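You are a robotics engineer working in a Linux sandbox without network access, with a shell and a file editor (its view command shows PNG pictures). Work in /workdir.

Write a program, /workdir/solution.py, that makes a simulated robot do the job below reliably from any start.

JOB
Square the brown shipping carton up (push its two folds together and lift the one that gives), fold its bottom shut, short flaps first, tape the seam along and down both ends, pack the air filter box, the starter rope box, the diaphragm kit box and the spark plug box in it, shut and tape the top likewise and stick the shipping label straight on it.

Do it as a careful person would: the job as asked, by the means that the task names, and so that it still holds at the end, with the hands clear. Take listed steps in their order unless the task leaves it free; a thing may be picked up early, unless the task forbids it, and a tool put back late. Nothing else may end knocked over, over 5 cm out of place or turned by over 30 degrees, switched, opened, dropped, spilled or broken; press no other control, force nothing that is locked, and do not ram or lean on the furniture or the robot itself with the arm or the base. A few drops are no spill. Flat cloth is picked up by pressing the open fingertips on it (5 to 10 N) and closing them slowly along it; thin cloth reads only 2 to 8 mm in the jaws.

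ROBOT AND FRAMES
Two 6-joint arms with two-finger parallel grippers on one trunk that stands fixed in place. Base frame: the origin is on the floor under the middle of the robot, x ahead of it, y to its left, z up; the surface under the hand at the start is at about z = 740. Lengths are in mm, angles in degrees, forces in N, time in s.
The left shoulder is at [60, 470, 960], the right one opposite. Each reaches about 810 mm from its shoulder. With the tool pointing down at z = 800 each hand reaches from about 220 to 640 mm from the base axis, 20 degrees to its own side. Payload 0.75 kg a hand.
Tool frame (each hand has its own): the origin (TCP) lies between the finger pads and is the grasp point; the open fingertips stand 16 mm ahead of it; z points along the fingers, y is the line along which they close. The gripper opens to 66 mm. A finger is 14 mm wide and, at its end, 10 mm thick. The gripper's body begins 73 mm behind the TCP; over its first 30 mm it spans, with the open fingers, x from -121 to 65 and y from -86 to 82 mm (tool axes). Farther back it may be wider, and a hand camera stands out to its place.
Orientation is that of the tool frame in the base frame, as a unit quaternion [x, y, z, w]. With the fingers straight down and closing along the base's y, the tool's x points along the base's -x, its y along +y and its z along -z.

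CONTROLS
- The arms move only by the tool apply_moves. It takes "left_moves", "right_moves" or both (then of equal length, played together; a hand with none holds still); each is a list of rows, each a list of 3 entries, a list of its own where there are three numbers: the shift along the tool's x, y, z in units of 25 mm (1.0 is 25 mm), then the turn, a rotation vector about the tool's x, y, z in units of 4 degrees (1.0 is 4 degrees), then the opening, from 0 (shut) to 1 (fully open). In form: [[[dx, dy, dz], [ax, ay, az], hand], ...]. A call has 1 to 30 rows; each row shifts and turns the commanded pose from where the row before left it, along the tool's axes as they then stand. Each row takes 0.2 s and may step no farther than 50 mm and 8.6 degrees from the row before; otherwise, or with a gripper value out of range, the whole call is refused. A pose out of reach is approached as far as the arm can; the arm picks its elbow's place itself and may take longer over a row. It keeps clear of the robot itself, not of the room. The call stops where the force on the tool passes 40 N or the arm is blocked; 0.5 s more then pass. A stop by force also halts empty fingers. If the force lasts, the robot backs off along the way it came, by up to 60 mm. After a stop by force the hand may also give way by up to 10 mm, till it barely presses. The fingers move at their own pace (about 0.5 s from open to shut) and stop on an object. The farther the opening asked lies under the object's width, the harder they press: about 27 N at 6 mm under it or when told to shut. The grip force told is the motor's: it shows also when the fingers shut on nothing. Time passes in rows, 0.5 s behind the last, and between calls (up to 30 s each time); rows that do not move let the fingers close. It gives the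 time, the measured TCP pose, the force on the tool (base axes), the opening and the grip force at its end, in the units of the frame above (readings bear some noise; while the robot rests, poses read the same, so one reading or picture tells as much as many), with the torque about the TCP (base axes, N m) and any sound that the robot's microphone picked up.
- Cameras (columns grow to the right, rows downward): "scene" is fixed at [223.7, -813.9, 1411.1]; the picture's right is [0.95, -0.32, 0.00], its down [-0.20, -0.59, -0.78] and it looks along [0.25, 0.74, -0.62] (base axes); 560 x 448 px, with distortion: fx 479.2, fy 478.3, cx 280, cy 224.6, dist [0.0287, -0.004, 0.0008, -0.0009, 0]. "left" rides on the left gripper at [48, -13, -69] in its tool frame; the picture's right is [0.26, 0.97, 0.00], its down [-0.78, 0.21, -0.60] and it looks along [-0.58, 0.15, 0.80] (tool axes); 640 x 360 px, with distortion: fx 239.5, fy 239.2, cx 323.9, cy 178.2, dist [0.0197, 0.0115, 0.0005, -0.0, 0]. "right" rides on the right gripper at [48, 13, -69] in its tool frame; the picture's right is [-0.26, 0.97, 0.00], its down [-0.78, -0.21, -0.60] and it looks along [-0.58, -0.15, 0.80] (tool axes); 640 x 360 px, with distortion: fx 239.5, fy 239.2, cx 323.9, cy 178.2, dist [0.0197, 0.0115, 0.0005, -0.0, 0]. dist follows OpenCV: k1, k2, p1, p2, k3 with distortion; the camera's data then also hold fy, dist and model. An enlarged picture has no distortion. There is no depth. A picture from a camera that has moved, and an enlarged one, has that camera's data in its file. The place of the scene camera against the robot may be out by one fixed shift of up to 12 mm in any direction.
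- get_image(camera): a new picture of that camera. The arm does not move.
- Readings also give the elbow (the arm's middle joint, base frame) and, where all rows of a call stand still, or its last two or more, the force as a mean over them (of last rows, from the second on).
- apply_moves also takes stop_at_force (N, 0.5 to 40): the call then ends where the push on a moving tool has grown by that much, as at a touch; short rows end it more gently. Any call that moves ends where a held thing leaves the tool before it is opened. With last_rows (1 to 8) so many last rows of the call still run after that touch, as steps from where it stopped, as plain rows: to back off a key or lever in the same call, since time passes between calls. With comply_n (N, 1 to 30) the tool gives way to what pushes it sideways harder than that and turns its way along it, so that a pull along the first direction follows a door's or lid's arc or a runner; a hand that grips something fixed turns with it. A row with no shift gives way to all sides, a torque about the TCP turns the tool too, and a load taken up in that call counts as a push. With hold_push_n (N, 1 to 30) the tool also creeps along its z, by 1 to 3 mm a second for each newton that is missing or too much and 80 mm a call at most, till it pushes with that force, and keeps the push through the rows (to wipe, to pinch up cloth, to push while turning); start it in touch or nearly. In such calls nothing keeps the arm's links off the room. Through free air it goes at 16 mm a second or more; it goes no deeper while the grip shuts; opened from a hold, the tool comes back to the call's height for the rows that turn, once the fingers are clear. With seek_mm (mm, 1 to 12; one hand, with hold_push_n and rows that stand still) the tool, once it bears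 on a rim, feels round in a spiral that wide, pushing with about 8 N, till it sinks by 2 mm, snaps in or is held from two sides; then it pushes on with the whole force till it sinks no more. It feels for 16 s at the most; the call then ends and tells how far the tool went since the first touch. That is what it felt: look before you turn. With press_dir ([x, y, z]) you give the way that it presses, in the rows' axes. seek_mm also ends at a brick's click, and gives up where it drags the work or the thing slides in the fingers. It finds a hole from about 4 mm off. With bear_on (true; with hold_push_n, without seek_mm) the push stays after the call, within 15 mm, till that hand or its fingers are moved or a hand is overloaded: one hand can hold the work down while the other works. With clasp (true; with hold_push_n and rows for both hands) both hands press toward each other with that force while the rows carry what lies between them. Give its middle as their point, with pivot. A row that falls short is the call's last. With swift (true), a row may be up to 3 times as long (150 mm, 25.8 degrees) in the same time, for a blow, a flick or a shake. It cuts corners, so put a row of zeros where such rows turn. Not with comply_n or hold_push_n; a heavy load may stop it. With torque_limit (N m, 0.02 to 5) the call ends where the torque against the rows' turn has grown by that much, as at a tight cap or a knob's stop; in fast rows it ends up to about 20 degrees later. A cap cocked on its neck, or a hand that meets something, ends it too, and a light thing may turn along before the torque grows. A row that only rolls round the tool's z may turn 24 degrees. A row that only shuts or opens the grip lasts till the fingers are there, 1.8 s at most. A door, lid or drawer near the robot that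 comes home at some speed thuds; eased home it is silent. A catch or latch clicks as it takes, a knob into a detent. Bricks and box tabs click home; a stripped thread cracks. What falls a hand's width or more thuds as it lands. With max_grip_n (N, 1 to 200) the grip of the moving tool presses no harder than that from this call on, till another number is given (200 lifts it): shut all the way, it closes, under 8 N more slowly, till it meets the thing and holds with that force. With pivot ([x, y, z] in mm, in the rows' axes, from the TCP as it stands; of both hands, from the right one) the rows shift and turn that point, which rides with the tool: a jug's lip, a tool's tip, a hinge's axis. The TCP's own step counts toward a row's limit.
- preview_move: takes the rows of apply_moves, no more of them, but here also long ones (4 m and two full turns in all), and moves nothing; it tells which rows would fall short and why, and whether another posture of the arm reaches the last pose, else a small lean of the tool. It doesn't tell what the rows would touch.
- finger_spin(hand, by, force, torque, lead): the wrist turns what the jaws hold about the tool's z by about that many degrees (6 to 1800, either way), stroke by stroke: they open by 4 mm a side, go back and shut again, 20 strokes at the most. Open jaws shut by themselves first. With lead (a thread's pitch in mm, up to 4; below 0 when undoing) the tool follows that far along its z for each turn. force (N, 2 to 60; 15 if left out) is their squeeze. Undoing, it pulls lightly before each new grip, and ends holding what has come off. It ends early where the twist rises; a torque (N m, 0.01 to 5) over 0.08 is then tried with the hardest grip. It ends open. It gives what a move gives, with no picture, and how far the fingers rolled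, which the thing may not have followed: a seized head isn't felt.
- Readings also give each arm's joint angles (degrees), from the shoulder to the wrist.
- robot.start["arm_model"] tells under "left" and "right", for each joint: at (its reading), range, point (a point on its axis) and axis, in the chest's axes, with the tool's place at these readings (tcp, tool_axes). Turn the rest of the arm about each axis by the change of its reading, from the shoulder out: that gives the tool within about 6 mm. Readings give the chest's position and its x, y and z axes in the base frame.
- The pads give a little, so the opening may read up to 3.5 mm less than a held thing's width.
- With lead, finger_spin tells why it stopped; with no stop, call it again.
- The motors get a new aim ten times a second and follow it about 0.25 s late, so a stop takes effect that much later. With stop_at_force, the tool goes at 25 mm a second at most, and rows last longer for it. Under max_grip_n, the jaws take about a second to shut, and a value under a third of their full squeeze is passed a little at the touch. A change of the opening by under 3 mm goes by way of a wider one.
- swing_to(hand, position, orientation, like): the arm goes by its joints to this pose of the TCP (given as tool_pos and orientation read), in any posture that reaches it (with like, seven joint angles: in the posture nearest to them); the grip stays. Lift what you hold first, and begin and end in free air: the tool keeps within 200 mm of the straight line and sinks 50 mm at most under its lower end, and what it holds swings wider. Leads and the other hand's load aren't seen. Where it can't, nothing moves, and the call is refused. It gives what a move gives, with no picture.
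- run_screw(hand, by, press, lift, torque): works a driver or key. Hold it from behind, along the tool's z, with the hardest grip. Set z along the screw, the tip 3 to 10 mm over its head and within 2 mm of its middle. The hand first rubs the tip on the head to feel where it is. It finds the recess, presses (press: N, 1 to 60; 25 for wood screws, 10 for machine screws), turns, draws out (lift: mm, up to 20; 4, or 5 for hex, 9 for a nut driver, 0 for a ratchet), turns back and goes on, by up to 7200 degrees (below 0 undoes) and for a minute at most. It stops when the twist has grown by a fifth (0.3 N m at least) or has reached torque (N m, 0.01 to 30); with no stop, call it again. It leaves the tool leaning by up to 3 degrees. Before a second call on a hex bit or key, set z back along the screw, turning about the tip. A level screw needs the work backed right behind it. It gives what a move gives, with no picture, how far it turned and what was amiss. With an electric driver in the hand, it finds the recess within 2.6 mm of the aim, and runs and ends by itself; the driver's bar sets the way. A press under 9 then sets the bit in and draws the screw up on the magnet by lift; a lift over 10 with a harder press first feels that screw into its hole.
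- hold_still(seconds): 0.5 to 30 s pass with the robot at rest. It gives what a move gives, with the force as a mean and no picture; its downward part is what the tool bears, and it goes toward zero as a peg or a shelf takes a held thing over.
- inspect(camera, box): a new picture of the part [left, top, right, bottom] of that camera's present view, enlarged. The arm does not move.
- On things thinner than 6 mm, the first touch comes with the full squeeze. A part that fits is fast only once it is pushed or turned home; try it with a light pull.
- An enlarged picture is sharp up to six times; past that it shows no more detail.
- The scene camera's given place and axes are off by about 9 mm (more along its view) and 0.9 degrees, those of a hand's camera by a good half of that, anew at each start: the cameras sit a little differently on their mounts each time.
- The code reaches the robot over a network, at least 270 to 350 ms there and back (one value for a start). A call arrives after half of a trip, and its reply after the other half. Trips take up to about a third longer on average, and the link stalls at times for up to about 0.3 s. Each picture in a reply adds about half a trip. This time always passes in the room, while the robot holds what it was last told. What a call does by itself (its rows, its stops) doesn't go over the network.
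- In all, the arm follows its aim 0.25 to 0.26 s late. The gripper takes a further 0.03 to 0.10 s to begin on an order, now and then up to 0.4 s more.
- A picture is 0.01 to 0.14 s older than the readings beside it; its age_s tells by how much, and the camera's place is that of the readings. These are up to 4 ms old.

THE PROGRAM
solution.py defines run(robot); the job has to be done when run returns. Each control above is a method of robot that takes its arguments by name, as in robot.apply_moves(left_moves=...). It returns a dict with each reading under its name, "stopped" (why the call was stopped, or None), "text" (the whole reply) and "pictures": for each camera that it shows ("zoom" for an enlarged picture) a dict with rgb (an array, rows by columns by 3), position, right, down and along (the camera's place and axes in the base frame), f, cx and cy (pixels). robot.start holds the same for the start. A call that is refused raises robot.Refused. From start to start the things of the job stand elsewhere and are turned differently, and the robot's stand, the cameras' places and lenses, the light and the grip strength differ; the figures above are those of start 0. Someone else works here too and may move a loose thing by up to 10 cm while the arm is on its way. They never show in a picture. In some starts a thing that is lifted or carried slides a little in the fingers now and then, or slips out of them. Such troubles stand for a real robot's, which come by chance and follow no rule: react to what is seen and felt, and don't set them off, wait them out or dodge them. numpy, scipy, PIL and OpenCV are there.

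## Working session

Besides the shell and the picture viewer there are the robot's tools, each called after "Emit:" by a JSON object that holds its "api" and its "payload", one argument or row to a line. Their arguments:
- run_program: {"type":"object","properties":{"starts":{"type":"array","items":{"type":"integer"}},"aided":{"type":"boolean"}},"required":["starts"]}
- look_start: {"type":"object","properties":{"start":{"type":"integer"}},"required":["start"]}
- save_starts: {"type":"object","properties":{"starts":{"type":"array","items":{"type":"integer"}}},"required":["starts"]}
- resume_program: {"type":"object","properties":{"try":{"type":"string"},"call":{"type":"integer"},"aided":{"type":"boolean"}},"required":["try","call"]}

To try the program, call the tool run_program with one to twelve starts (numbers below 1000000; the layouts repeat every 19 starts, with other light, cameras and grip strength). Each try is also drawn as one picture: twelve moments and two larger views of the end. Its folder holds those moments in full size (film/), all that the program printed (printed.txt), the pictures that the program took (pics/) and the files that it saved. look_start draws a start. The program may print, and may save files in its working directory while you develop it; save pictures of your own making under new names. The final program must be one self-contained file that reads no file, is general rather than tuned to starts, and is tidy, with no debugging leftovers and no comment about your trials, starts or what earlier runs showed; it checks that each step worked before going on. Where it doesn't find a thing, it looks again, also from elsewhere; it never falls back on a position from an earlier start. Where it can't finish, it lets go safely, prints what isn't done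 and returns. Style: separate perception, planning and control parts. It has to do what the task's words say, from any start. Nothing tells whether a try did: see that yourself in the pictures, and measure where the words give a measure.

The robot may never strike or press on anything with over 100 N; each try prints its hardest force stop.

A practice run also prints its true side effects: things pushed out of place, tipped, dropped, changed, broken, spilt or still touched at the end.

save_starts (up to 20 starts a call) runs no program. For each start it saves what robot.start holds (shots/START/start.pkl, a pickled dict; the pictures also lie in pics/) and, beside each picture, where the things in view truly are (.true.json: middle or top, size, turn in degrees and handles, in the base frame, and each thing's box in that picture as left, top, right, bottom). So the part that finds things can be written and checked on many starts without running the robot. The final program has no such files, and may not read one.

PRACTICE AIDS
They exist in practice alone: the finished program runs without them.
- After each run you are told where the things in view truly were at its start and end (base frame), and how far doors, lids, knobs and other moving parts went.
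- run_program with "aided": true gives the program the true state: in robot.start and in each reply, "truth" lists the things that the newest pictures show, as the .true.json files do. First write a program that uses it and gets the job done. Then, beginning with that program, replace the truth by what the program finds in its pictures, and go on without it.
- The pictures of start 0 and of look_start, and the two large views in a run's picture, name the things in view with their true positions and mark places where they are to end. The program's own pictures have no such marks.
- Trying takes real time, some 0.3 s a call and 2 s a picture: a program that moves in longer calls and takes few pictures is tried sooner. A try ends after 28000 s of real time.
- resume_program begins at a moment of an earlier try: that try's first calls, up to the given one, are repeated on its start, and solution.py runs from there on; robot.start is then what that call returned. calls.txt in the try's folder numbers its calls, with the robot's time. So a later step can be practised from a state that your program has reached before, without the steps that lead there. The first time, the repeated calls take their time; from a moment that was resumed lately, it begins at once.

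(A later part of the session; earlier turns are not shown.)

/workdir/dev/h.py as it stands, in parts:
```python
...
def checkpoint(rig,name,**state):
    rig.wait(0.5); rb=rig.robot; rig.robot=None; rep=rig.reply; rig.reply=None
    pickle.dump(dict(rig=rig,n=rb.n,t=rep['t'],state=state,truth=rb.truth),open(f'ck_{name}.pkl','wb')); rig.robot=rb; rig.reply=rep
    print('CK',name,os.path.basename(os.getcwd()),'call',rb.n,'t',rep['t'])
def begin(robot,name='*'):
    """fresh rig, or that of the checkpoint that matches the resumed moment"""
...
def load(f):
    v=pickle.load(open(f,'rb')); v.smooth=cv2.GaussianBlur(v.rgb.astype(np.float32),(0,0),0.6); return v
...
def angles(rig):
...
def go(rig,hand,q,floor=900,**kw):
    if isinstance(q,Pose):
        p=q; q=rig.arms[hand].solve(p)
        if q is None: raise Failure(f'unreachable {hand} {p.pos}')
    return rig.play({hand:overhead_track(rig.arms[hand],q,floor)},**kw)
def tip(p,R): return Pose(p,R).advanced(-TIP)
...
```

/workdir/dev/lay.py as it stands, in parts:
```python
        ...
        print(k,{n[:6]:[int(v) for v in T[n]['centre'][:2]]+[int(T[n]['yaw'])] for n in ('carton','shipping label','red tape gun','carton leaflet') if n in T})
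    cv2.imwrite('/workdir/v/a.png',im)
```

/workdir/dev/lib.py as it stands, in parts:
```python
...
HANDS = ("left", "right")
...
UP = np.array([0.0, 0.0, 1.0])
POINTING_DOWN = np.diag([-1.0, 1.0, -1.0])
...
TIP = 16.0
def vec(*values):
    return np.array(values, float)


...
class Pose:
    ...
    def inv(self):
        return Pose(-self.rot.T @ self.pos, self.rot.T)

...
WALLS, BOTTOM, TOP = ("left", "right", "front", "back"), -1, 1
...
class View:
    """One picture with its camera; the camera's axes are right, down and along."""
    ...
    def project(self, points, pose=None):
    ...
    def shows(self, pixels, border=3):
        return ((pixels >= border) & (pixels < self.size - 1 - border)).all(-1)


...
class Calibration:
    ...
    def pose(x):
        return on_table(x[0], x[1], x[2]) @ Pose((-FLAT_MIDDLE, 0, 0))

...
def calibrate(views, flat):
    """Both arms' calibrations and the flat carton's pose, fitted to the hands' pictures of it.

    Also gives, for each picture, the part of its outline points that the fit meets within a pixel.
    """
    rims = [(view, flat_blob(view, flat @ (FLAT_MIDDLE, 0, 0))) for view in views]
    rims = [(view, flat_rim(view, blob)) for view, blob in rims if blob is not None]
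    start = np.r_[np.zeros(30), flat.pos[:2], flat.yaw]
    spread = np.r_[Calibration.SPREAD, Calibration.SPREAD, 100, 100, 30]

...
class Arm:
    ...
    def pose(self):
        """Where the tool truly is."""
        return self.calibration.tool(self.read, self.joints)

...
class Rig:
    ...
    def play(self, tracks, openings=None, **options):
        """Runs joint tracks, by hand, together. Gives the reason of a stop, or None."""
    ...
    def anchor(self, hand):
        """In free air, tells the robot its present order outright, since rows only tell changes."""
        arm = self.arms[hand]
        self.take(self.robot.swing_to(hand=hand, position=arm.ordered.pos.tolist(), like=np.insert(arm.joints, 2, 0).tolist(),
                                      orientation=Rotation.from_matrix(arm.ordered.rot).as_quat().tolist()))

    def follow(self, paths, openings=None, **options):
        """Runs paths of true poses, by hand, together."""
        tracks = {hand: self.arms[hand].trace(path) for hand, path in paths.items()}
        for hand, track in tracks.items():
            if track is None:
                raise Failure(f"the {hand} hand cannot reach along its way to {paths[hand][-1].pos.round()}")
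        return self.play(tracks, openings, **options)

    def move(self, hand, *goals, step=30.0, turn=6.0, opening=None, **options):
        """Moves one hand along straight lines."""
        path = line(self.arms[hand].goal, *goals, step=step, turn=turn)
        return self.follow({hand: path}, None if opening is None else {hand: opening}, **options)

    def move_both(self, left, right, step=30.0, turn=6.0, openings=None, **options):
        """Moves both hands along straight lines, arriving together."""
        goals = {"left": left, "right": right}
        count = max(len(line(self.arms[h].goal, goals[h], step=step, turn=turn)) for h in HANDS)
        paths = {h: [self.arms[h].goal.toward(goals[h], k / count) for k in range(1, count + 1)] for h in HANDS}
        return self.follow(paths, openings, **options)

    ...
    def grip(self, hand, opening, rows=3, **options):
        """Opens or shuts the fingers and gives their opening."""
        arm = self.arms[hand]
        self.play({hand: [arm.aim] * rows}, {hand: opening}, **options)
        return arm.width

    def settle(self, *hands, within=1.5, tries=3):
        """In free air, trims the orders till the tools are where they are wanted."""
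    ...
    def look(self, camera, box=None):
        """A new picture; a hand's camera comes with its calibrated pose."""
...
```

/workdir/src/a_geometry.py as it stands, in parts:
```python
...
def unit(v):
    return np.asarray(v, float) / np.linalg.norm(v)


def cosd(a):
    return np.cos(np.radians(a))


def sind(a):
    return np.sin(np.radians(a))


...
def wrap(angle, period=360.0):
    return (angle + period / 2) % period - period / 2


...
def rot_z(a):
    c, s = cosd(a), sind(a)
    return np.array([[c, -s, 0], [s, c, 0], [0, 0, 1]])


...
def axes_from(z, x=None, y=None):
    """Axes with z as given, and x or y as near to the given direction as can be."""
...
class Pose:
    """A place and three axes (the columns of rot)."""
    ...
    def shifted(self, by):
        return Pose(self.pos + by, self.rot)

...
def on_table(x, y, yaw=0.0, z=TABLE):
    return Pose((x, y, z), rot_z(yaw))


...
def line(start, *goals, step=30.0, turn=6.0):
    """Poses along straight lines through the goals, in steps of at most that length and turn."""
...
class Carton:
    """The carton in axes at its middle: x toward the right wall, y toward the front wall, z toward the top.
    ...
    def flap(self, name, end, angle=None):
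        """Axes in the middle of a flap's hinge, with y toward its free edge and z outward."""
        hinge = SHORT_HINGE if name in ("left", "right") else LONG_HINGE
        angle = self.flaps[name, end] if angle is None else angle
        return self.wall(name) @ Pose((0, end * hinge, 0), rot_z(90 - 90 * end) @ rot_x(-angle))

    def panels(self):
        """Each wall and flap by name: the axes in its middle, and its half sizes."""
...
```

Emit:
{"api": "resume_program", "payload": {
  "try": "017_start14",
  "call": 63,
  "aided": true
}}

```text
start 14: the program ran to its end; ended at 180 s after 21 calls; force stops 1, the hardest at 40 N; side effects: none; picture: runs/024_start14/film.png
truly, at the start (base frame, mm): brown shipping carton middle [405.0, 55.0, 742.0], turned -90.0 degrees; air filter box middle [289.0, 320.0, 757.0], turned -90.0 degrees; brown shipping carton inside top [360.0, 55.0, 818.0], turned -90.0 degrees; starter rope box middle [523.0, 217.0, 755.0], turned -177.0 degrees; diaphragm kit box middle [615.0, 103.0, 751.0], turned -94.0 degrees; spark plug box middle [427.0, 308.0, 753.0], turned 22.0 degrees; shipping label middle [605.0, -170.0, 815.0], turned -90.0 degrees; brown shipping carton back bottom flap middle [316.0, -95.0, 751.0], turned to 0.0 degrees (shut 90.0, open 0.0); brown shipping carton back wall middle [405.0, -95.0, 751.0], turned to 178.0 degrees (shut 90.0, open 0.0); brown shipping carton back top flap middle [494.0, -95.0, 751.0], turned to 0.0 degrees (shut 90.0, open 0.0); brown shipping carton front bottom flap middle [316.0, 55.0, 742.0], turned to 0.0 degrees (shut 90.0, open 0.0); brown shipping carton left bottom flap middle [320.0, 90.0, 748.0], turned to 0.0 degrees (shut 90.0, open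 0.0); brown shipping carton left wall middle [405.0, 90.0, 748.0], turned to 2.0 degrees (shut 90.0, open 0.0); brown shipping carton front top flap middle [494.0, 55.0, 742.0], turned to 0.0 degrees (shut 90.0, open 0.0); brown shipping carton left top flap middle [490.0, 90.0, 748.0], turned to 0.0 degrees (shut 90.0, open 0.0); red tape gun middle [449.0, -346.0, 769.0], turned 10.0 degrees
truly, at the end (base frame, mm): brown shipping carton middle [420.0, 56.0, 742.0], turned -91.0 degrees; air filter box middle [289.0, 320.0, 757.0], turned -90.0 degrees; brown shipping carton inside top [375.0, 57.0, 818.0], turned -91.0 degrees; starter rope box middle [523.0, 217.0, 755.0], turned -177.0 degrees; diaphragm kit box middle [615.0, 103.0, 751.0], turned -94.0 degrees; spark plug box middle [441.0, 343.0, 753.0], turned 24.0 degrees; shipping label middle [605.0, -170.0, 815.0], turned -90.0 degrees; brown shipping carton left wall middle [422.0, 160.0, 818.0], turned to 84.1 degrees (shut 90.0, open 0.0); brown shipping carton right wall middle [417.0, -63.0, 818.0], turned to 84.1 degrees (shut 90.0, open 0.0); brown shipping carton left bottom flap middle [337.0, 162.0, 818.0], turned to 0.0 degrees (shut 90.0, open 0.0); brown shipping carton left top flap middle [507.0, 158.0, 818.0], turned to 0.0 degrees (shut 90.0, open 0.0); brown shipping carton right bottom flap middle [332.0, -61.0, 818.0], turned to -0.0 degrees (shut 90.0, open 0.0); brown shipping carton right top flap middle [502.0, -66.0, 818.0], turned to -0.0 degrees (shut 90.0, open 0.0); brown shipping carton back wall middle [419.0, 41.0, 895.0], turned to 95.9 degrees (shut 90.0, open 0.0); brown shipping carton back bottom flap middle [331.0, 43.0, 895.0], turned to 0.0 degrees (shut 90.0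, open 0.0); brown shipping carton front bottom flap middle [331.0, 58.0, 742.0], turned to 0.4 degrees (shut 90.0, open 0.0)
truly, parts that move: brown shipping carton back bottom flap turns from 90 (shut) to 0 (open) degrees: 0 at the start, 0 to 0 on the way, 0 at the end; brown shipping carton back wall turns from 90 (shut) to 0 (open) degrees: 178 at the start, 45.5 to 178 on the way, 95.9 at the end; brown shipping carton back top flap turns from 90 (shut) to 0 (open) degrees: 0 at the start, 0 to 0 on the way, 0 at the end; brown shipping carton front bottom flap turns from 90 (shut) to 0 (open) degrees: 0 at the start, 0 to 0.4 on the way, 0.4 at the end; brown shipping carton left bottom flap turns from 90 (shut) to 0 (open) degrees: 0 at the start, 0 to 0 on the way, 0 at the end; brown shipping carton left wall turns from 90 (shut) to 0 (open) degrees: 2 at the start, 2 to 134.5 on the way, 84.1 at the end; brown shipping carton front top flap turns from 90 (shut) to 0 (open) degrees: 0 at the start, 0 to 0.2 on the way, 0.2 at the end; brown shipping carton left top flap turns from 90 (shut) to 0 (open) degrees: 0 at the start, 0 to 0 on the way, 0 at the end
resumed 017_start14/ck_near.pkl
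8 [-108.1   -2.3    4.9] [-57.3  -1.5  26. ] [261.9   2.1  27.9] [-3.1 25.1  1.2] [ -0.1 -21.6  -2. ] rW=12 lW=12 bW=168 B[l0 r-0 f0] T[l0 r-0 f0] c[411, 55, 742] y-90 t0
16 [-108.    -2.8    4.7] [-58.8  -2.5  29.3] [258.    1.5  46.9] [ 6.3  8.9 -4.2] [  0.6 -14.1  -2.7] rW=19 lW=19 bW=161 B[l0 r-0 f0] T[l0 r-0 f0] c[411, 54, 742] y-90 t0
30 [-110.9   -1.9    6.4] [-66.7  -1.7  39.2] [240.4   1.8  77.4] [-0.3  7.2  0.9] [ 4.9 -5.8  0.6] rW=33 lW=33 bW=147 B[l0 r-0 f0] T[l0 r-0 f0] c[411, 56, 743] y-90 t1
44 [-115.     0.8    7.3] [-77.2   1.1  47.2] [220.4   3.9  97.2] [1.1 4.7 0.7] [-0.7 -7.6  5.8] rW=43 lW=43 bW=137 B[l0 r-0 f0] T[l0 r-0 f0] c[413, 60, 743] y-91 t1
56 [-112.2    5.1   22.1] [-81.5   7.1  67.7] [203.7   7.4 114.6] [-6.1 12.  24.8] [ -5.3 -15.7   9.1] rW=57 lW=57 bW=123 B[l0 r-0 f0] T[l0 r-0 f0] c[417, 57, 751] y-91 t5
72 [-126.1    7.8   25.8] [-96.4   8.1  72.1] [166.5   8.7 135.1] [6.2 2.8 4.6] [ -4.3 -10.1   7.3] rW=71 lW=71 bW=109 B[l0 r-0 f0 b0] T[l0 r-0] c[418, 60, 749] y-91 t4
88 [-137.9    8.1   29.5] [-110.     8.4   76.9] [124.7   8.1 146.3] [ 2.5  2.7 19.1] [-2.2 -6.8  9.5] rW=90 lW=90 bW=90 B[l0 r-0 b0] T[l0 r-0 b0] c[417, 55, 750] y-91 t4
104 [-137.8    3.    34.4] [-111.9    0.6   82.9] [ 84.6   1.3 133.9] [ 2.5 -5.  25.5] [-3.1 -6.4  3.2] rW=118 lW=118 bW=62 B[l0 r-0 b0] T[l0 r-0 b0] c[410, 33, 755] y-91 t7
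120 [-147.2    7.3   39.2] [-123.2    4.8   88.6] [ 55.9   4.6 120.1] [-0.7  1.9  6.5] [ 4.5  3.3 -1.3] rW=134 lW=134 bW=46 B[l0 r-0 f0 b0] T[l0 r-0] c[413, 34, 762] y-91 t10
rW=134 lW=134 bW=46 B[l0 r-0 f0 b0] T[l0 r-0] c[413, 34, 762] y-91 t10
80 [-136.1   14.7   38.7] [-111.    12.4   87.6] [145.5   6.6 138.2] [-0.2  1.5 -3.8] [ 4.4  4.3 -4.3] rW=84 lW=84 bW=96 B[l0 r-0 f0 b0] T[l0 r-0] c[420, 56, 742] y-91 t0
80 [-150.9   13.8   37.6] [-125.5   11.4   86.3] [161.    7.6 135.4] [ 4.3 -0.6 -4. ] [ 4.5  3.7 -4.8] rW=84 lW=84 bW=96 B[l0 r-0 f0 b0] T[l0 r-0] c[420, 56, 742] y-91 t0
rW=84 lW=84 bW=96 B[l0 r-0 f0 b0] T[l0 r-0] c[420, 56, 742] y-91 t0
rW=84 lW=84 bW=96 B[l0 r-0 f0 b0] T[l0 r-0] c[420, 56, 742] y-91 t0
CK sq 024_start14 call 84 t 179.7
```

```bash
cd /workdir; cat > dev/t19.py <<'EOF'
from h import *
S=0.3; xs=np.arange(950,100,-1/S); ys=np.arange(750,-650,-1/S)
G=np.stack([*np.meshgrid(xs,ys,indexing='ij'),np.full((len(xs),len(ys)),740.)],-1)
out=[]
for k in range(19):
    v=View(pickle.load(open(f'/workdir/shots/{k}/start.pkl','rb'))['pictures']['scene'])
    p=v.project(G); ok=v.shows(p)&((G-v.pose.pos)@v.pose.rot[:,2]>0)
    im=cv2.remap(v.rgb,p[...,0].astype('f'),p[...,1].astype('f'),cv2.INTER_LINEAR)[...,::-1]*ok[...,None]; im=np.ascontiguousarray(im,np.uint8)
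    for y in(400,0,-400): cv2.line(im,(int((750-y)*S),0),(int((750-y)*S),999),(0,255,255))
    for x in(200,400,700): cv2.line(im,(0,int((950-x)*S)),(999,int((950-x)*S)),(0,255,255))
    cv2.putText(im,str(k),(5,20),0,.7,(255,255,255),2); out.append(im)
out.append(out[0]*0)
cv2.imwrite('/workdir/v/a.png',np.vstack([np.hstack(out[i:i+4]) for i in range(0,20,4)]))
EOF
cd dev; python3 t19.py
```

```text
(no output)
```

View /workdir/v/a.png

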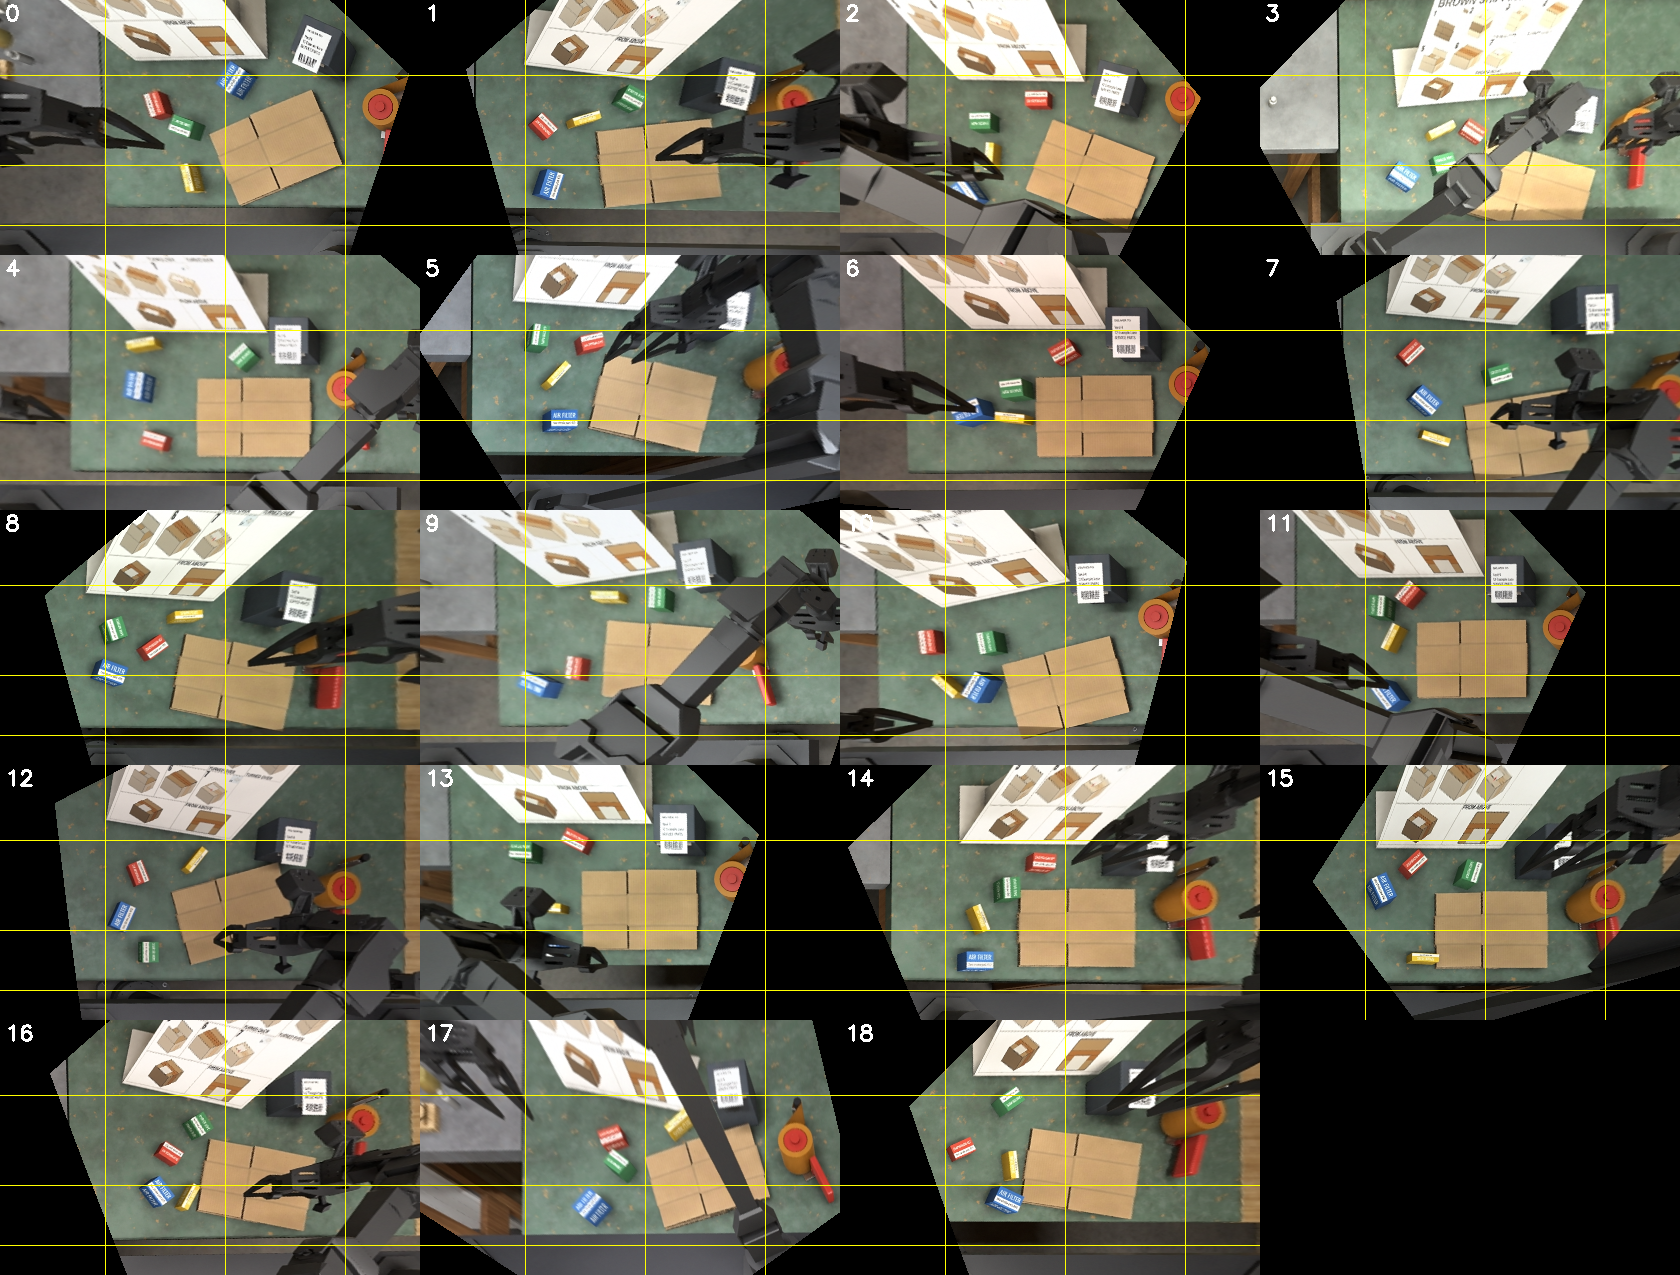

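```bash
cd /workdir; cat >> dev/h.py <<'EOF'
def true_carton(rig,look=True):
    """carton from truth: any walls in view"""
    if look: rig.look('scene')
    T=rig.robot.truth; fr=rig.robot.fresh; pts=[]
    names={'front':'carton','left':'left wall','right':'right wall','back':'back wall'}
    th=[(180-T[n]['now'] if w=='back' else T[n]['now']) for w,n in names.items() if n in fr and w!='front']
    flaps={(w,e):T[f'{w} {en} flap']['now'] for w in WALLS for e,en in((BOTTOM,'bottom'),(TOP,'top')) if f'{w} {en} flap' in T}
    c=Carton(Pose(),np.mean(th) if th else 90,flaps); Pn=c.panels()
    for w,n in names.items():
        if n in fr: pts.append((Pn[w][0].pos,T[n]['centre']))
        for e,en in((BOTTOM,'bottom'),(TOP,'top')):
            n=f'{w} {en} flap'
            if n in fr: pts+= [(Pn[w,e][0].pos,T[n]['centre']),(c.flap(w,e).pos,T[n]['pivot'])]
    A,B=np.array(pts,float).transpose(1,0,2); R=Rotation.align_vectors(B-B.mean(0),A-A.mean(0))[0].as_matrix()
    c.pose=Pose(B.mean(0)-R@A.mean(0),R); c.rms=np.abs(c.pose@A-B).max(); return c
def tell(c):
    R=c.pose.rot; return f"K{c.pose.pos} yaw{c.pose.yaw:.1f} Z{np.round(R[:,2]*57.3)} th{c.corner:.0f} "+' '.join(f"{'BT'[e>0]}[{' '.join(f'{w[0]}{c.flaps[w,e]:.0f}' for w in WALLS)}]" for e in(BOTTOM,TOP))
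EOF
cat > solution.py <<'EOF'
import sys; sys.path.insert(0,'/workdir/dev')
from h import *
def run(robot):
    rig,st=begin(robot,'cal'); F=st['flat']; OP=45
    for h in HANDS: rig.anchor(h)
    rig.look('scene')
    for name,to in (('spark plug box',(420,490)),('air filter box',(310,460)),('starter rope box',(540,450))):
        t=rig.robot.truth[name]; top=740+t['size'][2]
        yaw=wrap(t['yaw']+20,180)-20
        P=Pose((*t['centre'][:2],top-2),rot_z(yaw)@POINTING_DOWN); Q=Pose((*to,top-2),POINTING_DOWN)
        go(rig,'left',P.shifted(UP*45),800,openings={'left':66}); rig.settle('left'); rig.move('left',P,step=15); w=rig.grip('left',0,4)
        rig.move('left',P.shifted(UP*50),Q.shifted(UP*50),Q.shifted(UP*10)); rig.move('left',Q,step=10); print(name,w,rig.left.width,rig.left.force,rig.left.pose.pos-Q.pos)
        rig.grip('left',66); rig.move('left',Q.shifted(UP*50))
    E,U=vec(0,OP/2,TIP),vec(0,-OP/2-10,TIP)
    def onwall(s,th,r,off): return vec(s*110+r*cosd(th)+s*off*sind(th),0,3.5+r*sind(th)-s*off*cosd(th))
    def L(th,back=0):
        p=np.interp(th,(0,10,55,120),(68,68,35,28)); R=axes_from((cosd(p),0,-sind(p)),x=(0,-1,0))
        if th<=55: return F@Pose((-112-back,0,10*cosd(p)+1),R)@Pose(-E)
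        return F@Pose(onwall(-1,th,61,3.5+back),R)@Pose(-U)
    def R(th,back=0):
        lean=np.interp(th,(16,70),(30,70)); Q=axes_from((-sind(lean),0,-cosd(lean)),x=(1,0,0))
        r=np.interp(th,(0,20,50),(155,153,138)); off=np.interp(th,(0,20,50,90,120),(-1,2,8,6,4.5))
        return F@tip(onwall(1,th,r,off+back),Q)
    def squeeze(th,f):
        d=F.rot@unit((220+150*cosd(th),0,150*sind(th))); rig.left.push=(E if th<=55 else U,f*d*(1,1,0)); rig.right.push=(vec(0,0,TIP),-f*d)
    out=F.rot@vec(9,0,0)
    go(rig,'left',L(0,10).shifted(UP*50),820,openings={'left':OP}); go(rig,'right',R(0).shifted(UP*50+2*out),850); rig.settle(*HANDS)
    rig.move_both(L(0,10),R(0).shifted(out),step=15); rig.settle(*HANDS); rig.move_both(L(0),R(0),step=5)
    checkpoint(rig,'near2',flat=F)
    rig.look('scene')
    for f in (10,22):
        squeeze(0,f); rig.play({h:[rig.arms[h].aim]*2 for h in HANDS})
    def both(ths,back=0):
        rig.follow({'left':[L(t,back) for t in ths],'right':[R(t,back) for t in ths]})
        print(ths[-1],F.inv()@(rig.left.pose@U),F.inv()@(rig.right.pose@vec(0,0,TIP)),rig.left.force,rig.right.force,angles(rig)[:6],angles(rig)[-24:])
    last=0
    for th,f in ((8,22),(16,14),(30,8),(44,5),(56,4),(88,4),(120,4)):
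        squeeze(th,f); both(list(range(last+4,th,4))+[th]); last=th
    for top in (120,130,140):
        squeeze(top,4)
        if top>120: both(list(range(70,top+1,5)))
        rig.left.push=rig.right.push=None
        both(list(range(top-5,69,-5))); print('rest',tell(true_carton(rig)))
        if rig.robot.truth['back wall']['now']<93: break
    both([70],25)
    checkpoint(rig,'sq',flat=F)
EOF
cd dev; python3 dry.py 008_start14 cal 2>&1 | tail -3
```

```text
70 [-117.4    1.4   78.6] [190.6  -3.5 117.2] [0. 0. 0.] [0. 0. 0.] rW=2 l  c[405, 55, 742] y-90 t0
CK sq 000_start14 call 103 t 198.0
dry ok, t 98 call 39
```

Emit:
{"api": "resume_program", "payload": {
  "try": "008_start14",
  "call": 39,
  "aided": true
}}

```text
start 14: the program ran to its end; ended at 198 s after 58 calls; force stops 0; side effects: none; picture: runs/025_start14/film.png
truly, at the start (base frame, mm): brown shipping carton middle [405.0, 55.0, 742.0], turned -90.0 degrees; air filter box middle [289.0, 320.0, 757.0], turned -90.0 degrees; brown shipping carton inside top [360.0, 55.0, 818.0], turned -90.0 degrees; starter rope box middle [523.0, 217.0, 755.0], turned -177.0 degrees; diaphragm kit box middle [615.0, 103.0, 751.0], turned -94.0 degrees; spark plug box middle [427.0, 308.0, 753.0], turned 22.0 degrees; shipping label middle [605.0, -170.0, 815.0], turned -90.0 degrees; brown shipping carton back bottom flap middle [316.0, -95.0, 751.0], turned to 0.0 degrees (shut 90.0, open 0.0); brown shipping carton back wall middle [405.0, -95.0, 751.0], turned to 178.0 degrees (shut 90.0, open 0.0); brown shipping carton back top flap middle [494.0, -95.0, 751.0], turned to 0.0 degrees (shut 90.0, open 0.0); brown shipping carton front bottom flap middle [316.0, 55.0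, 742.0], turned to 0.0 degrees (shut 90.0, open 0.0); brown shipping carton left bottom flap middle [320.0, 90.0, 748.0], turned to 0.0 degrees (shut 90.0, open 0.0); brown shipping carton left wall middle [405.0, 90.0, 748.0], turned to 2.0 degrees (shut 90.0, open 0.0); brown shipping carton front top flap middle [494.0, 55.0, 742.0], turned to 0.0 degrees (shut 90.0, open 0.0); brown shipping carton left top flap middle [490.0, 90.0, 748.0], turned to 0.0 degrees (shut 90.0, open 0.0); red tape gun middle [449.0, -346.0, 769.0], turned 10.0 degrees
truly, at the end (base frame, mm): brown shipping carton middle [410.0, 67.0, 742.0], turned -91.0 degrees; air filter box middle [307.0, 460.0, 757.0], turned 1.0 degrees; brown shipping carton inside top [366.0, 67.0, 818.0], turned -91.0 degrees; starter rope box middle [537.0, 451.0, 755.0], turned -180.0 degrees; diaphragm kit box middle [615.0, 103.0, 751.0], turned -94.0 degrees; spark plug box middle [417.0, 491.0, 753.0], turned 0.0 degrees; shipping label middle [605.0, -170.0, 815.0], turned -90.0 degrees; brown shipping carton left wall middle [411.0, 102.0, 748.0], turned to 2.0 degrees (shut 90.0, open 0.0); brown shipping carton left bottom flap middle [326.0, 103.0, 748.0], turned to 0.0 degrees (shut 90.0, open 0.0); brown shipping carton back wall middle [408.0, -83.0, 751.0], turned to 178.0 degrees (shut 90.0, open 0.0); brown shipping carton left top flap middle [496.0, 100.0, 748.0], turned to 0.0 degrees (shut 90.0, open 0.0); brown shipping carton back bottom flap middle [319.0, -82.0, 751.0], turned to 0.1 degrees (shut 90.0, open 0.0); brown shipping carton back top flap middle [497.0, -85.0, 751.0], turned to 0.1 degrees (shut 90.0, open 0.0); brown shipping carton front bottom flap middle [321.0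, 68.0, 742.0], turned to 0.0 degrees (shut 90.0, open 0.0); brown shipping carton front top flap middle [499.0, 65.0, 742.0], turned to 0.0 degrees (shut 90.0, open 0.0); red tape gun middle [449.0, -346.0, 769.0], turned 10.0 degrees
truly, parts that move: brown shipping carton back bottom flap turns from 90 (shut) to 0 (open) degrees: 0 at the start, 0 to 0.1 on the way, 0.1 at the end; brown shipping carton back wall turns from 90 (shut) to 0 (open) degrees: 178 at the start, 178 to 178 on the way, 178 at the end; brown shipping carton back top flap turns from 90 (shut) to 0 (open) degrees: 0 at the start, 0 to 0.1 on the way, 0.1 at the end; brown shipping carton front bottom flap turns from 90 (shut) to 0 (open) degrees: 0 at the start, 0 to 0 on the way, 0 at the end; brown shipping carton left bottom flap turns from 90 (shut) to 0 (open) degrees: 0 at the start, 0 to 0 on the way, 0 at the end; brown shipping carton left wall turns from 90 (shut) to 0 (open) degrees: 2 at the start, 2 to 2 on the way, 2 at the end; brown shipping carton front top flap turns from 90 (shut) to 0 (open) degrees: 0 at the start, 0 to 0 on the way, 0 at the end; brown shipping carton left top flap turns from 90 (shut) to 0 (open) degrees: 0 at the start, 0 to 0 on the way, 0 at the end
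resumed 008_start14/ck_cal.pkl
spark plug box 24.9 24.9 [ 0.9 -0.4  1.4] [-0.5 -0.4 -0.1]
air filter box 54.8 54.8 [ 1.  -0.2  1.5] [-0.3 -0.5 -0.5]
starter rope box 52.1 52.1 [-1.2  0.2  2.1] [-1.2 -0.6 -0.9]
CK near2 025_start14 call 77 t 161.7
8 [-54.8   3.3  31.1] [260.2  -0.   26.6] [-2.6 23.1  7.8] [ -0.4 -20.   -2.9] rW=2 l  c[405, 59, 748] y-91 t3
16 [-33.1 -16.7  39.3] [229.2 -18.5  49.8] [ 4.8 -3.6 -2.9] [ 0.  -0.6 -3.3] rW=2 l  c[406, 54, 742] y-89 t0
30 [-50.7  -8.6  46.9] [226.8  -9.9  76.1] [ 0.5 -0.3  4. ] [ 5.1  2.6 -3. ] rW=2 l  c[408, 56, 742] y-90 t0
44 [-60.5  -8.   54.7] [208.   -7.7  96.6] [ 0.1 -2.5  4.6] [ 1.  -0.1  2.2] rW=2 l  c[408, 58, 742] y-90 t0
56 [-67.7  -7.1  60.1] [187.8  -6.3 112.8] [-1.3 -0.2  7.4] [-4.1 -1.8  2.3] rW=2 l  c[408, 58, 742] y-90 t0
88 [-106.    -4.2   66.1] [116.5  -8.1 138.4] [ 0.5 -1.3  2. ] [-3.1 -2.9  0.7] rW=2 l  c[410, 67, 742] y-91 t0
120 [-136.1   -3.9   58. ] [ 40.6  -8.7 121.7] [ 1.  -0.9  7.1] [-3.6 -4.2  2.6] rW=2 l  c[410, 67, 742] y-91 t0
70 [-92.6   2.2  63.3] [163.7   0.8 131.8] [-1.7  1.3 -3.8] [ 4.7  1.7 -4.2] rW=2 l  c[410, 67, 742] y-91 t0
rest K[409.   -8.4 746.2] yaw-91.0 Z[57. -1. -0.] th2 B[l0 r-0 f0 b0] T[l0 r-0 f0 b0]
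130 [-137.3   -3.9   59.5] [ 21.   -9.3 108. ] [-7.4 -3.5 22.1] [-4.3 -3.6  2.7] rW=2 l  c[410, 67, 742] y-91 t0
70 [-92.6   1.6  62.9] [164.4  -0.5 131.7] [-0.1  0.6 -4.2] [ 3.6  2.5 -4. ] rW=2 l  c[410, 67, 742] y-91 t0
rest K[409.   -8.4 746.2] yaw-91.0 Z[57. -1. -0.] th2 B[l0 r-0 f0 b0] T[l0 r-0 f0 b0]
140 [-138.9   -1.9   61.7] [ 4.  -8.4 91.3] [-10.6  -2.9  36.7] [-3.5 -4.2  1.5] rW=2 l  c[410, 67, 742] y-91 t0
70 [-91.3   2.2  64.7] [163.5   0.8 132.1] [-1.9  0.5 -2.2] [ 5.3  2.9 -3.8] rW=2 l  c[410, 67, 742] y-91 t0
rest K[409.   -8.4 746.2] yaw-91.0 Z[57. -1. -0.] th2 B[l0 r-0 f0 b0] T[l0 r-0 f0 b0]
70 [-115.6    2.5   70.7] [187.4  -0.1 122.1] [ 4.6 -0.9 -4.4] [0.3 0.7 1.5] rW=2 l  c[410, 67, 742] y-91 t0
CK sq 025_start14 call 97 t 197.8
```

```bash
cd /workdir; cat > solution.py <<'EOF'
import sys; sys.path.insert(0,'/workdir/dev')
from h import *
def run(robot):
    rig,st=begin(robot,'near2'); F=st['flat']; OP=45
    E=vec(0,OP/2,TIP); T=vec(0,0,TIP)
    def L(p,back=0,z=2): return F@Pose((-111-back,0,z),axes_from((cosd(p),0,-sind(p)),x=(0,-1,0)))@Pose(-E)
    def R(lean,z,back=0): return F@tip((264+back,0,z),axes_from((-sind(lean),0,-cosd(lean)),x=(1,0,0)))
    def squeeze(f,down,z=0):
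        d=F.rot@unit((370,0,z)); rig.left.push=(E,f*d*(1,1,0)-down*UP); rig.right.push=(T,-f*d)
    for p,down,lean,z,f in ((68,5,30,4,22),(68,5,20,4,22),(68,5,30,10,22),(68,5,30,4,12),(68,5,20,4,12),(68,5,10,4,16),(68,5,30,10,12),(60,5,25,4,16),(50,5,25,4,16),(74,5,25,4,16),(68,5,25,4,7),(68,5,40,3,16)):
        rig.left.push=rig.right.push=None
        rig.move_both(L(p,10,5),R(lean,z,10),step=15); rig.look('scene'); c=rig.robot.truth['carton']; 
        F=on_table(F.pos[0],c['centre'][1],F.yaw)
        rig.move_both(L(p,3),R(lean,z,3),step=15)
        squeeze(f/2,down); rig.move_both(L(p),R(lean,z)); squeeze(f,down); rig.play({h:[rig.arms[h].aim]*2 for h in HANDS})
        def st():
            a,b=F.inv()@(rig.left.pose@E),F.inv()@(rig.right.pose@T); return f"{a[[0,2]]}{b[[0,2]]} d{np.linalg.norm(a-b):.1f} {angles(rig)[:5]} {angles(rig)[-3:]}"
        s=st(); squeeze(f,down,25); rig.move_both(L(p),R(lean,z+25,-2),step=7); print((p,down,lean,z,f),s,'|',st())
        squeeze(4,down); rig.move_both(L(p),R(lean,z),step=7)
EOF
cd dev; python3 dry.py 025_start14 near2 2>&1 | tail -2
```

```text
(68, 5, 40, 3, 16) [-78.4  -0.2][230.2  17.6] d309.2 rW=2   t0 | [-78.4  -0.2][231.3  38.7] d312.2 rW=2   t0
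dry ok, t 92 call 77
```

Emit:
{"api": "resume_program", "payload": {
  "try": "025_start14",
  "call": 77,
  "aided": true
}}

```text
start 14: the program crashed; ended at 242 s after 63 calls; force stops 0; side effects: parcel back is still touched; parcel back bottom is still touched; picture: runs/026_start14/film.png
truly, at the start (base frame, mm): brown shipping carton middle [405.0, 55.0, 742.0], turned -90.0 degrees; air filter box middle [289.0, 320.0, 757.0], turned -90.0 degrees; brown shipping carton inside top [360.0, 55.0, 818.0], turned -90.0 degrees; starter rope box middle [523.0, 217.0, 755.0], turned -177.0 degrees; diaphragm kit box middle [615.0, 103.0, 751.0], turned -94.0 degrees; spark plug box middle [427.0, 308.0, 753.0], turned 22.0 degrees; shipping label middle [605.0, -170.0, 815.0], turned -90.0 degrees; brown shipping carton back bottom flap middle [316.0, -95.0, 751.0], turned to 0.0 degrees (shut 90.0, open 0.0); brown shipping carton back wall middle [405.0, -95.0, 751.0], turned to 178.0 degrees (shut 90.0, open 0.0); brown shipping carton back top flap middle [494.0, -95.0, 751.0], turned to 0.0 degrees (shut 90.0, open 0.0); brown shipping carton front bottom flap middle [316.0, 55.0, 742.0], turned to 0.0 degrees (shut 90.0, open 0.0); brown shipping carton left bottom flap middle [320.0, 90.0, 748.0], turned to 0.0 degrees (shut 90.0, open 0.0); brown shipping carton left wall middle [405.0, 90.0, 748.0], turned to 2.0 degrees (shut 90.0, open 0.0); brown shipping carton front top flap middle [494.0, 55.0, 742.0], turned to 0.0 degrees (shut 90.0, open 0.0); brown shipping carton left top flap middle [490.0, 90.0, 748.0], turned to 0.0 degrees (shut 90.0, open 0.0); red tape gun middle [449.0, -346.0, 769.0], turned 10.0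 degrees
truly, at the end (base frame, mm): brown shipping carton middle [292.0, -284.0, 746.0], turned -52.0 degrees; air filter box middle [307.0, 460.0, 757.0], turned 1.0 degrees; starter rope box middle [539.0, 451.0, 755.0], turned -180.0 degrees; diaphragm kit box middle [615.0, 103.0, 751.0], turned -94.0 degrees; spark plug box middle [417.0, 490.0, 753.0], turned 1.0 degrees; shipping label middle [605.0, -170.0, 815.0], turned -90.0 degrees; brown shipping carton left top flap middle [337.0, -204.0, 754.0], turned to -0.4 degrees (shut 90.0, open 0.0); brown shipping carton right wall middle [407.0, -429.0, 742.0], turned to 2.0 degrees (shut 90.0, open 0.0); brown shipping carton right bottom flap middle [340.0, -482.0, 742.0], turned to 0.0 degrees (shut 90.0, open 0.0); brown shipping carton front top flap middle [362.0, -229.0, 746.0], turned to 0.4 degrees (shut 90.0, open 0.0); brown shipping carton back wall middle [385.0, -402.0, 749.0], turned to 178.0 degrees (shut 90.0, open 0.0); brown shipping carton back bottom flap middle [316.0, -457.0, 749.0], turned to 0.4 degrees (shut 90.0, open 0.0); red tape gun middle [499.0, -561.0, 769.0], turned 34.0 degrees; brown shipping carton left wall middle [271.0, -257.0, 753.0], turned to 2.0 degrees (shut 90.0, open 0.0); brown shipping carton back top flap middle [455.0, -347.0, 749.0], turned to 0.0 degrees (shut 90.0, open 0.0); brown shipping carton left bottom flap middle [204.0, -309.0, 753.0], turned to 0.0 degrees (shut 90.0, open 0.0)
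truly, parts that move: brown shipping carton back bottom flap turns from 90 (shut) to 0 (open) degrees: 0 at the start, 0 to 0.4 on the way, 0.4 at the end; brown shipping carton back wall turns from 90 (shut) to 0 (open) degrees: 178 at the start, 166.8 to 178 on the way, 178 at the end; brown shipping carton back top flap turns from 90 (shut) to 0 (open) degrees: 0 at the start, 0 to 0 on the way, 0 at the end; brown shipping carton front bottom flap turns from 90 (shut) to 0 (open) degrees: 0 at the start, 0 to 0.1 on the way, 0.1 at the end; brown shipping carton left bottom flap turns from 90 (shut) to 0 (open) degrees: 0 at the start, 0 to 0 on the way, 0 at the end; brown shipping carton left wall turns from 90 (shut) to 0 (open) degrees: 2 at the start, 2 to 13.2 on the way, 2 at the end; brown shipping carton front top flap turns from 90 (shut) to 0 (open) degrees: 0 at the start, -0.1 to 0.8 on the way, 0.4 at the end; brown shipping carton left top flap turns from 90 (shut) to 0 (open) degrees: 0 at the start, -0.4 to 0 on the way, -0.4 at the end
resumed 025_start14/ck_near2.pkl
(68, 5, 30, 4, 22) [-112.1    3.8][261.    5.4] d373.2 rW=2   t0 | [-111.9    3.8][257.3  32.2] d370.3 rW=13  t0
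(68, 5, 20, 4, 22) [-112.8    4.1][260.5   5.2] d373.3 rW=2   t0 | [-112.7    4.1][257.4  31.7] d371.1 rW=13  t0
(68, 5, 30, 10, 22) [-63.2   7.9][219.8  17.5] d283.1 rW=2   t0 | [-64.4   8.1][218.7  44.3] d285.5 rW=2   t0
(68, 5, 30, 4, 12) [-93.7   3.8][241.4  13.8] d335.3 rW=2   t0 | [-89.7   3.6][239.8  32.5] d330.8 rW=2   t0
(68, 5, 20, 4, 12) [-86.9   4.3][239.9  13.1] d327.2 rW=2   t0 | [-85.8   4.2][238.9  32. ] d326.2 rW=2   t0
(68, 5, 10, 4, 16) [-76.4   5.4][232.   11.1] d309.8 rW=2   t2 | [-76.4   5.7][230.5  32.9] d309.1 rW=2   t2
(68, 5, 30, 10, 12) [-98.4   4.2][246.8  12.6] d345.4 rW=2   t1 | [-90.9   4.4][239.5  36.8] d332.2 rW=2   t0
(60, 5, 25, 4, 16) [-106.4    5.7][245.3   9.2] d351.8 rW=2   t2 | [-78.6   6.6][230.7  31.2] d312.3 rW=2   t0
(50, 5, 25, 4, 16) [-78.8   8.4][238.5   9.5] d321.1 rW=2   t2 | [-79.5   7.8][228.2  29.9] d311.4 rW=2   t0
Traceback (most recent call last):
  File "solution.py", line 12, in run
    rig.move_both(L(p,10,5),R(lean,z,10),step=15); rig.look('scene'); c=rig.robot.truth['carton'];
    ~~~~~~~~~~~~~^^^^^^^^^^^^^^^^^^^^^^^^^^^^^^^^
  File "/workdir/dev/lib.py", line 682, in move_both
    return self.follow(paths, openings, **options)
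           ~~~~~~~~~~~^^^^^^^^^^^^^^^^^^^^^^^^^^^^
  File "/workdir/dev/lib.py", line 669, in follow
    raise Failure(f"the {hand} hand cannot reach along its way to {paths[hand][-1].pos.round()}")
lib.Failure: the left hand cannot reach along its way to [ 405. -126.  767.]
```

```bash
cd /workdir; cat > solution.py <<'EOF'
import sys; sys.path.insert(0,'/workdir/dev')
from h import *
def run(robot):
    rig,st=begin(robot,'near2'); F=st['flat']; OP=45
    E,U,T=vec(0,OP/2,TIP),vec(0,-OP/2-6,TIP),vec(0,0,TIP)
    def onwall(s,th,r,off): return vec(s*110+r*cosd(th)+s*off*sind(th),0,3.5+r*sind(th)-s*off*cosd(th))
    def L(th,back=0):
        p=np.interp(th,(0,16,55,135),(68,64,35,24)); R=axes_from((cosd(p),0,-sind(p)),x=(0,-1,0))
        if th<=55: return F@Pose((-112-back,0,np.interp(th,(16,55),(3,8))),R)@Pose(-E)
        return F@Pose(onwall(-1,th,np.interp(th,(55,135),(58,66)),3.5+back),R)@Pose(-U)
    def R(th,back=0,lean=25):
        lean=np.interp(th,(16,70),(lean,70)); Q=axes_from((-sind(lean),0,-cosd(lean)),x=(1,0,0))
        r=np.interp(th,(0,20,50),(152,152,138)); off=np.interp(th,(0,20,50,90,120),(2,4,7,5.5,4.5))
        return F@tip(onwall(1,th,r,off)+(back*vec(sind(th),0,-cosd(th)) if th>30 else vec(back,0,0)),Q)
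    def squeeze(th,f,dl=0,dr=0):
        d=F.rot@unit((220+150*cosd(th),0,150*sind(th))); rig.left.push=(E if th<=55 else U,f*d*(1,1,0)-dl*UP); rig.right.push=(T,-f*d-dr*UP)
    def stt():
        a,b=F.inv()@(rig.left.pose@E),F.inv()@(rig.right.pose@T); return f"{a[[0,2]]}{b[[0,2]]} d{np.linalg.norm(a-b):.1f} {angles(rig)[:6]} {angles(rig)[-3:]}"
    rig.look('scene')
    for lean,f in ((25,12),(25,8),(18,16),(32,16),(25,18)):
        squeeze(0,0,4,3); rig.move_both(L(0,6),R(0,6,lean))
        squeeze(0,f/2,5,3); rig.move_both(L(0),R(0,0,lean)); squeeze(0,f,5,2); rig.play({h:[rig.arms[h].aim]*2 for h in HANDS}); s=stt()
        squeeze(12,f,5); rig.move_both(L(12),R(12,0,lean),step=7); print(lean,f,s,'|',stt())
        if f==18: break
        squeeze(0,4,4); rig.move_both(L(0),R(2,0,lean),step=7)
    def both(ths,back=0):
        rig.follow({'left':[L(t,back) for t in ths],'right':[R(t,back) for t in ths]})
        print(ths[-1],F.inv()@(rig.left.pose@U),F.inv()@(rig.right.pose@T),rig.left.force,rig.right.force,angles(rig)[:6],angles(rig)[-24:])
    last=12
    for th,f,dl in ((20,14,5),(32,8,4),(44,5,2),(56,4,0),(88,4,0),(120,4,0)):
        squeeze(th,f,dl); both(list(range(last+4,th,4))+[th]); last=th
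    for top in (120,130,140):
        squeeze(top,4)
        if top>120: both(list(range(70,top+1,5)))
        rig.left.push=rig.right.push=None
        both(list(range(top-5,69,-5))); c=true_carton(rig); print('rest',tell(c))
        if c.corner>87: break
    both([70],25)
    checkpoint(rig,'sq',flat=F)
EOF
cd dev; python3 dry.py 025_start14 near2 2>&1 | tail -2
```

```text
CK sq 000_start14 call 118 t 222.4
dry ok, t 61 call 77
```

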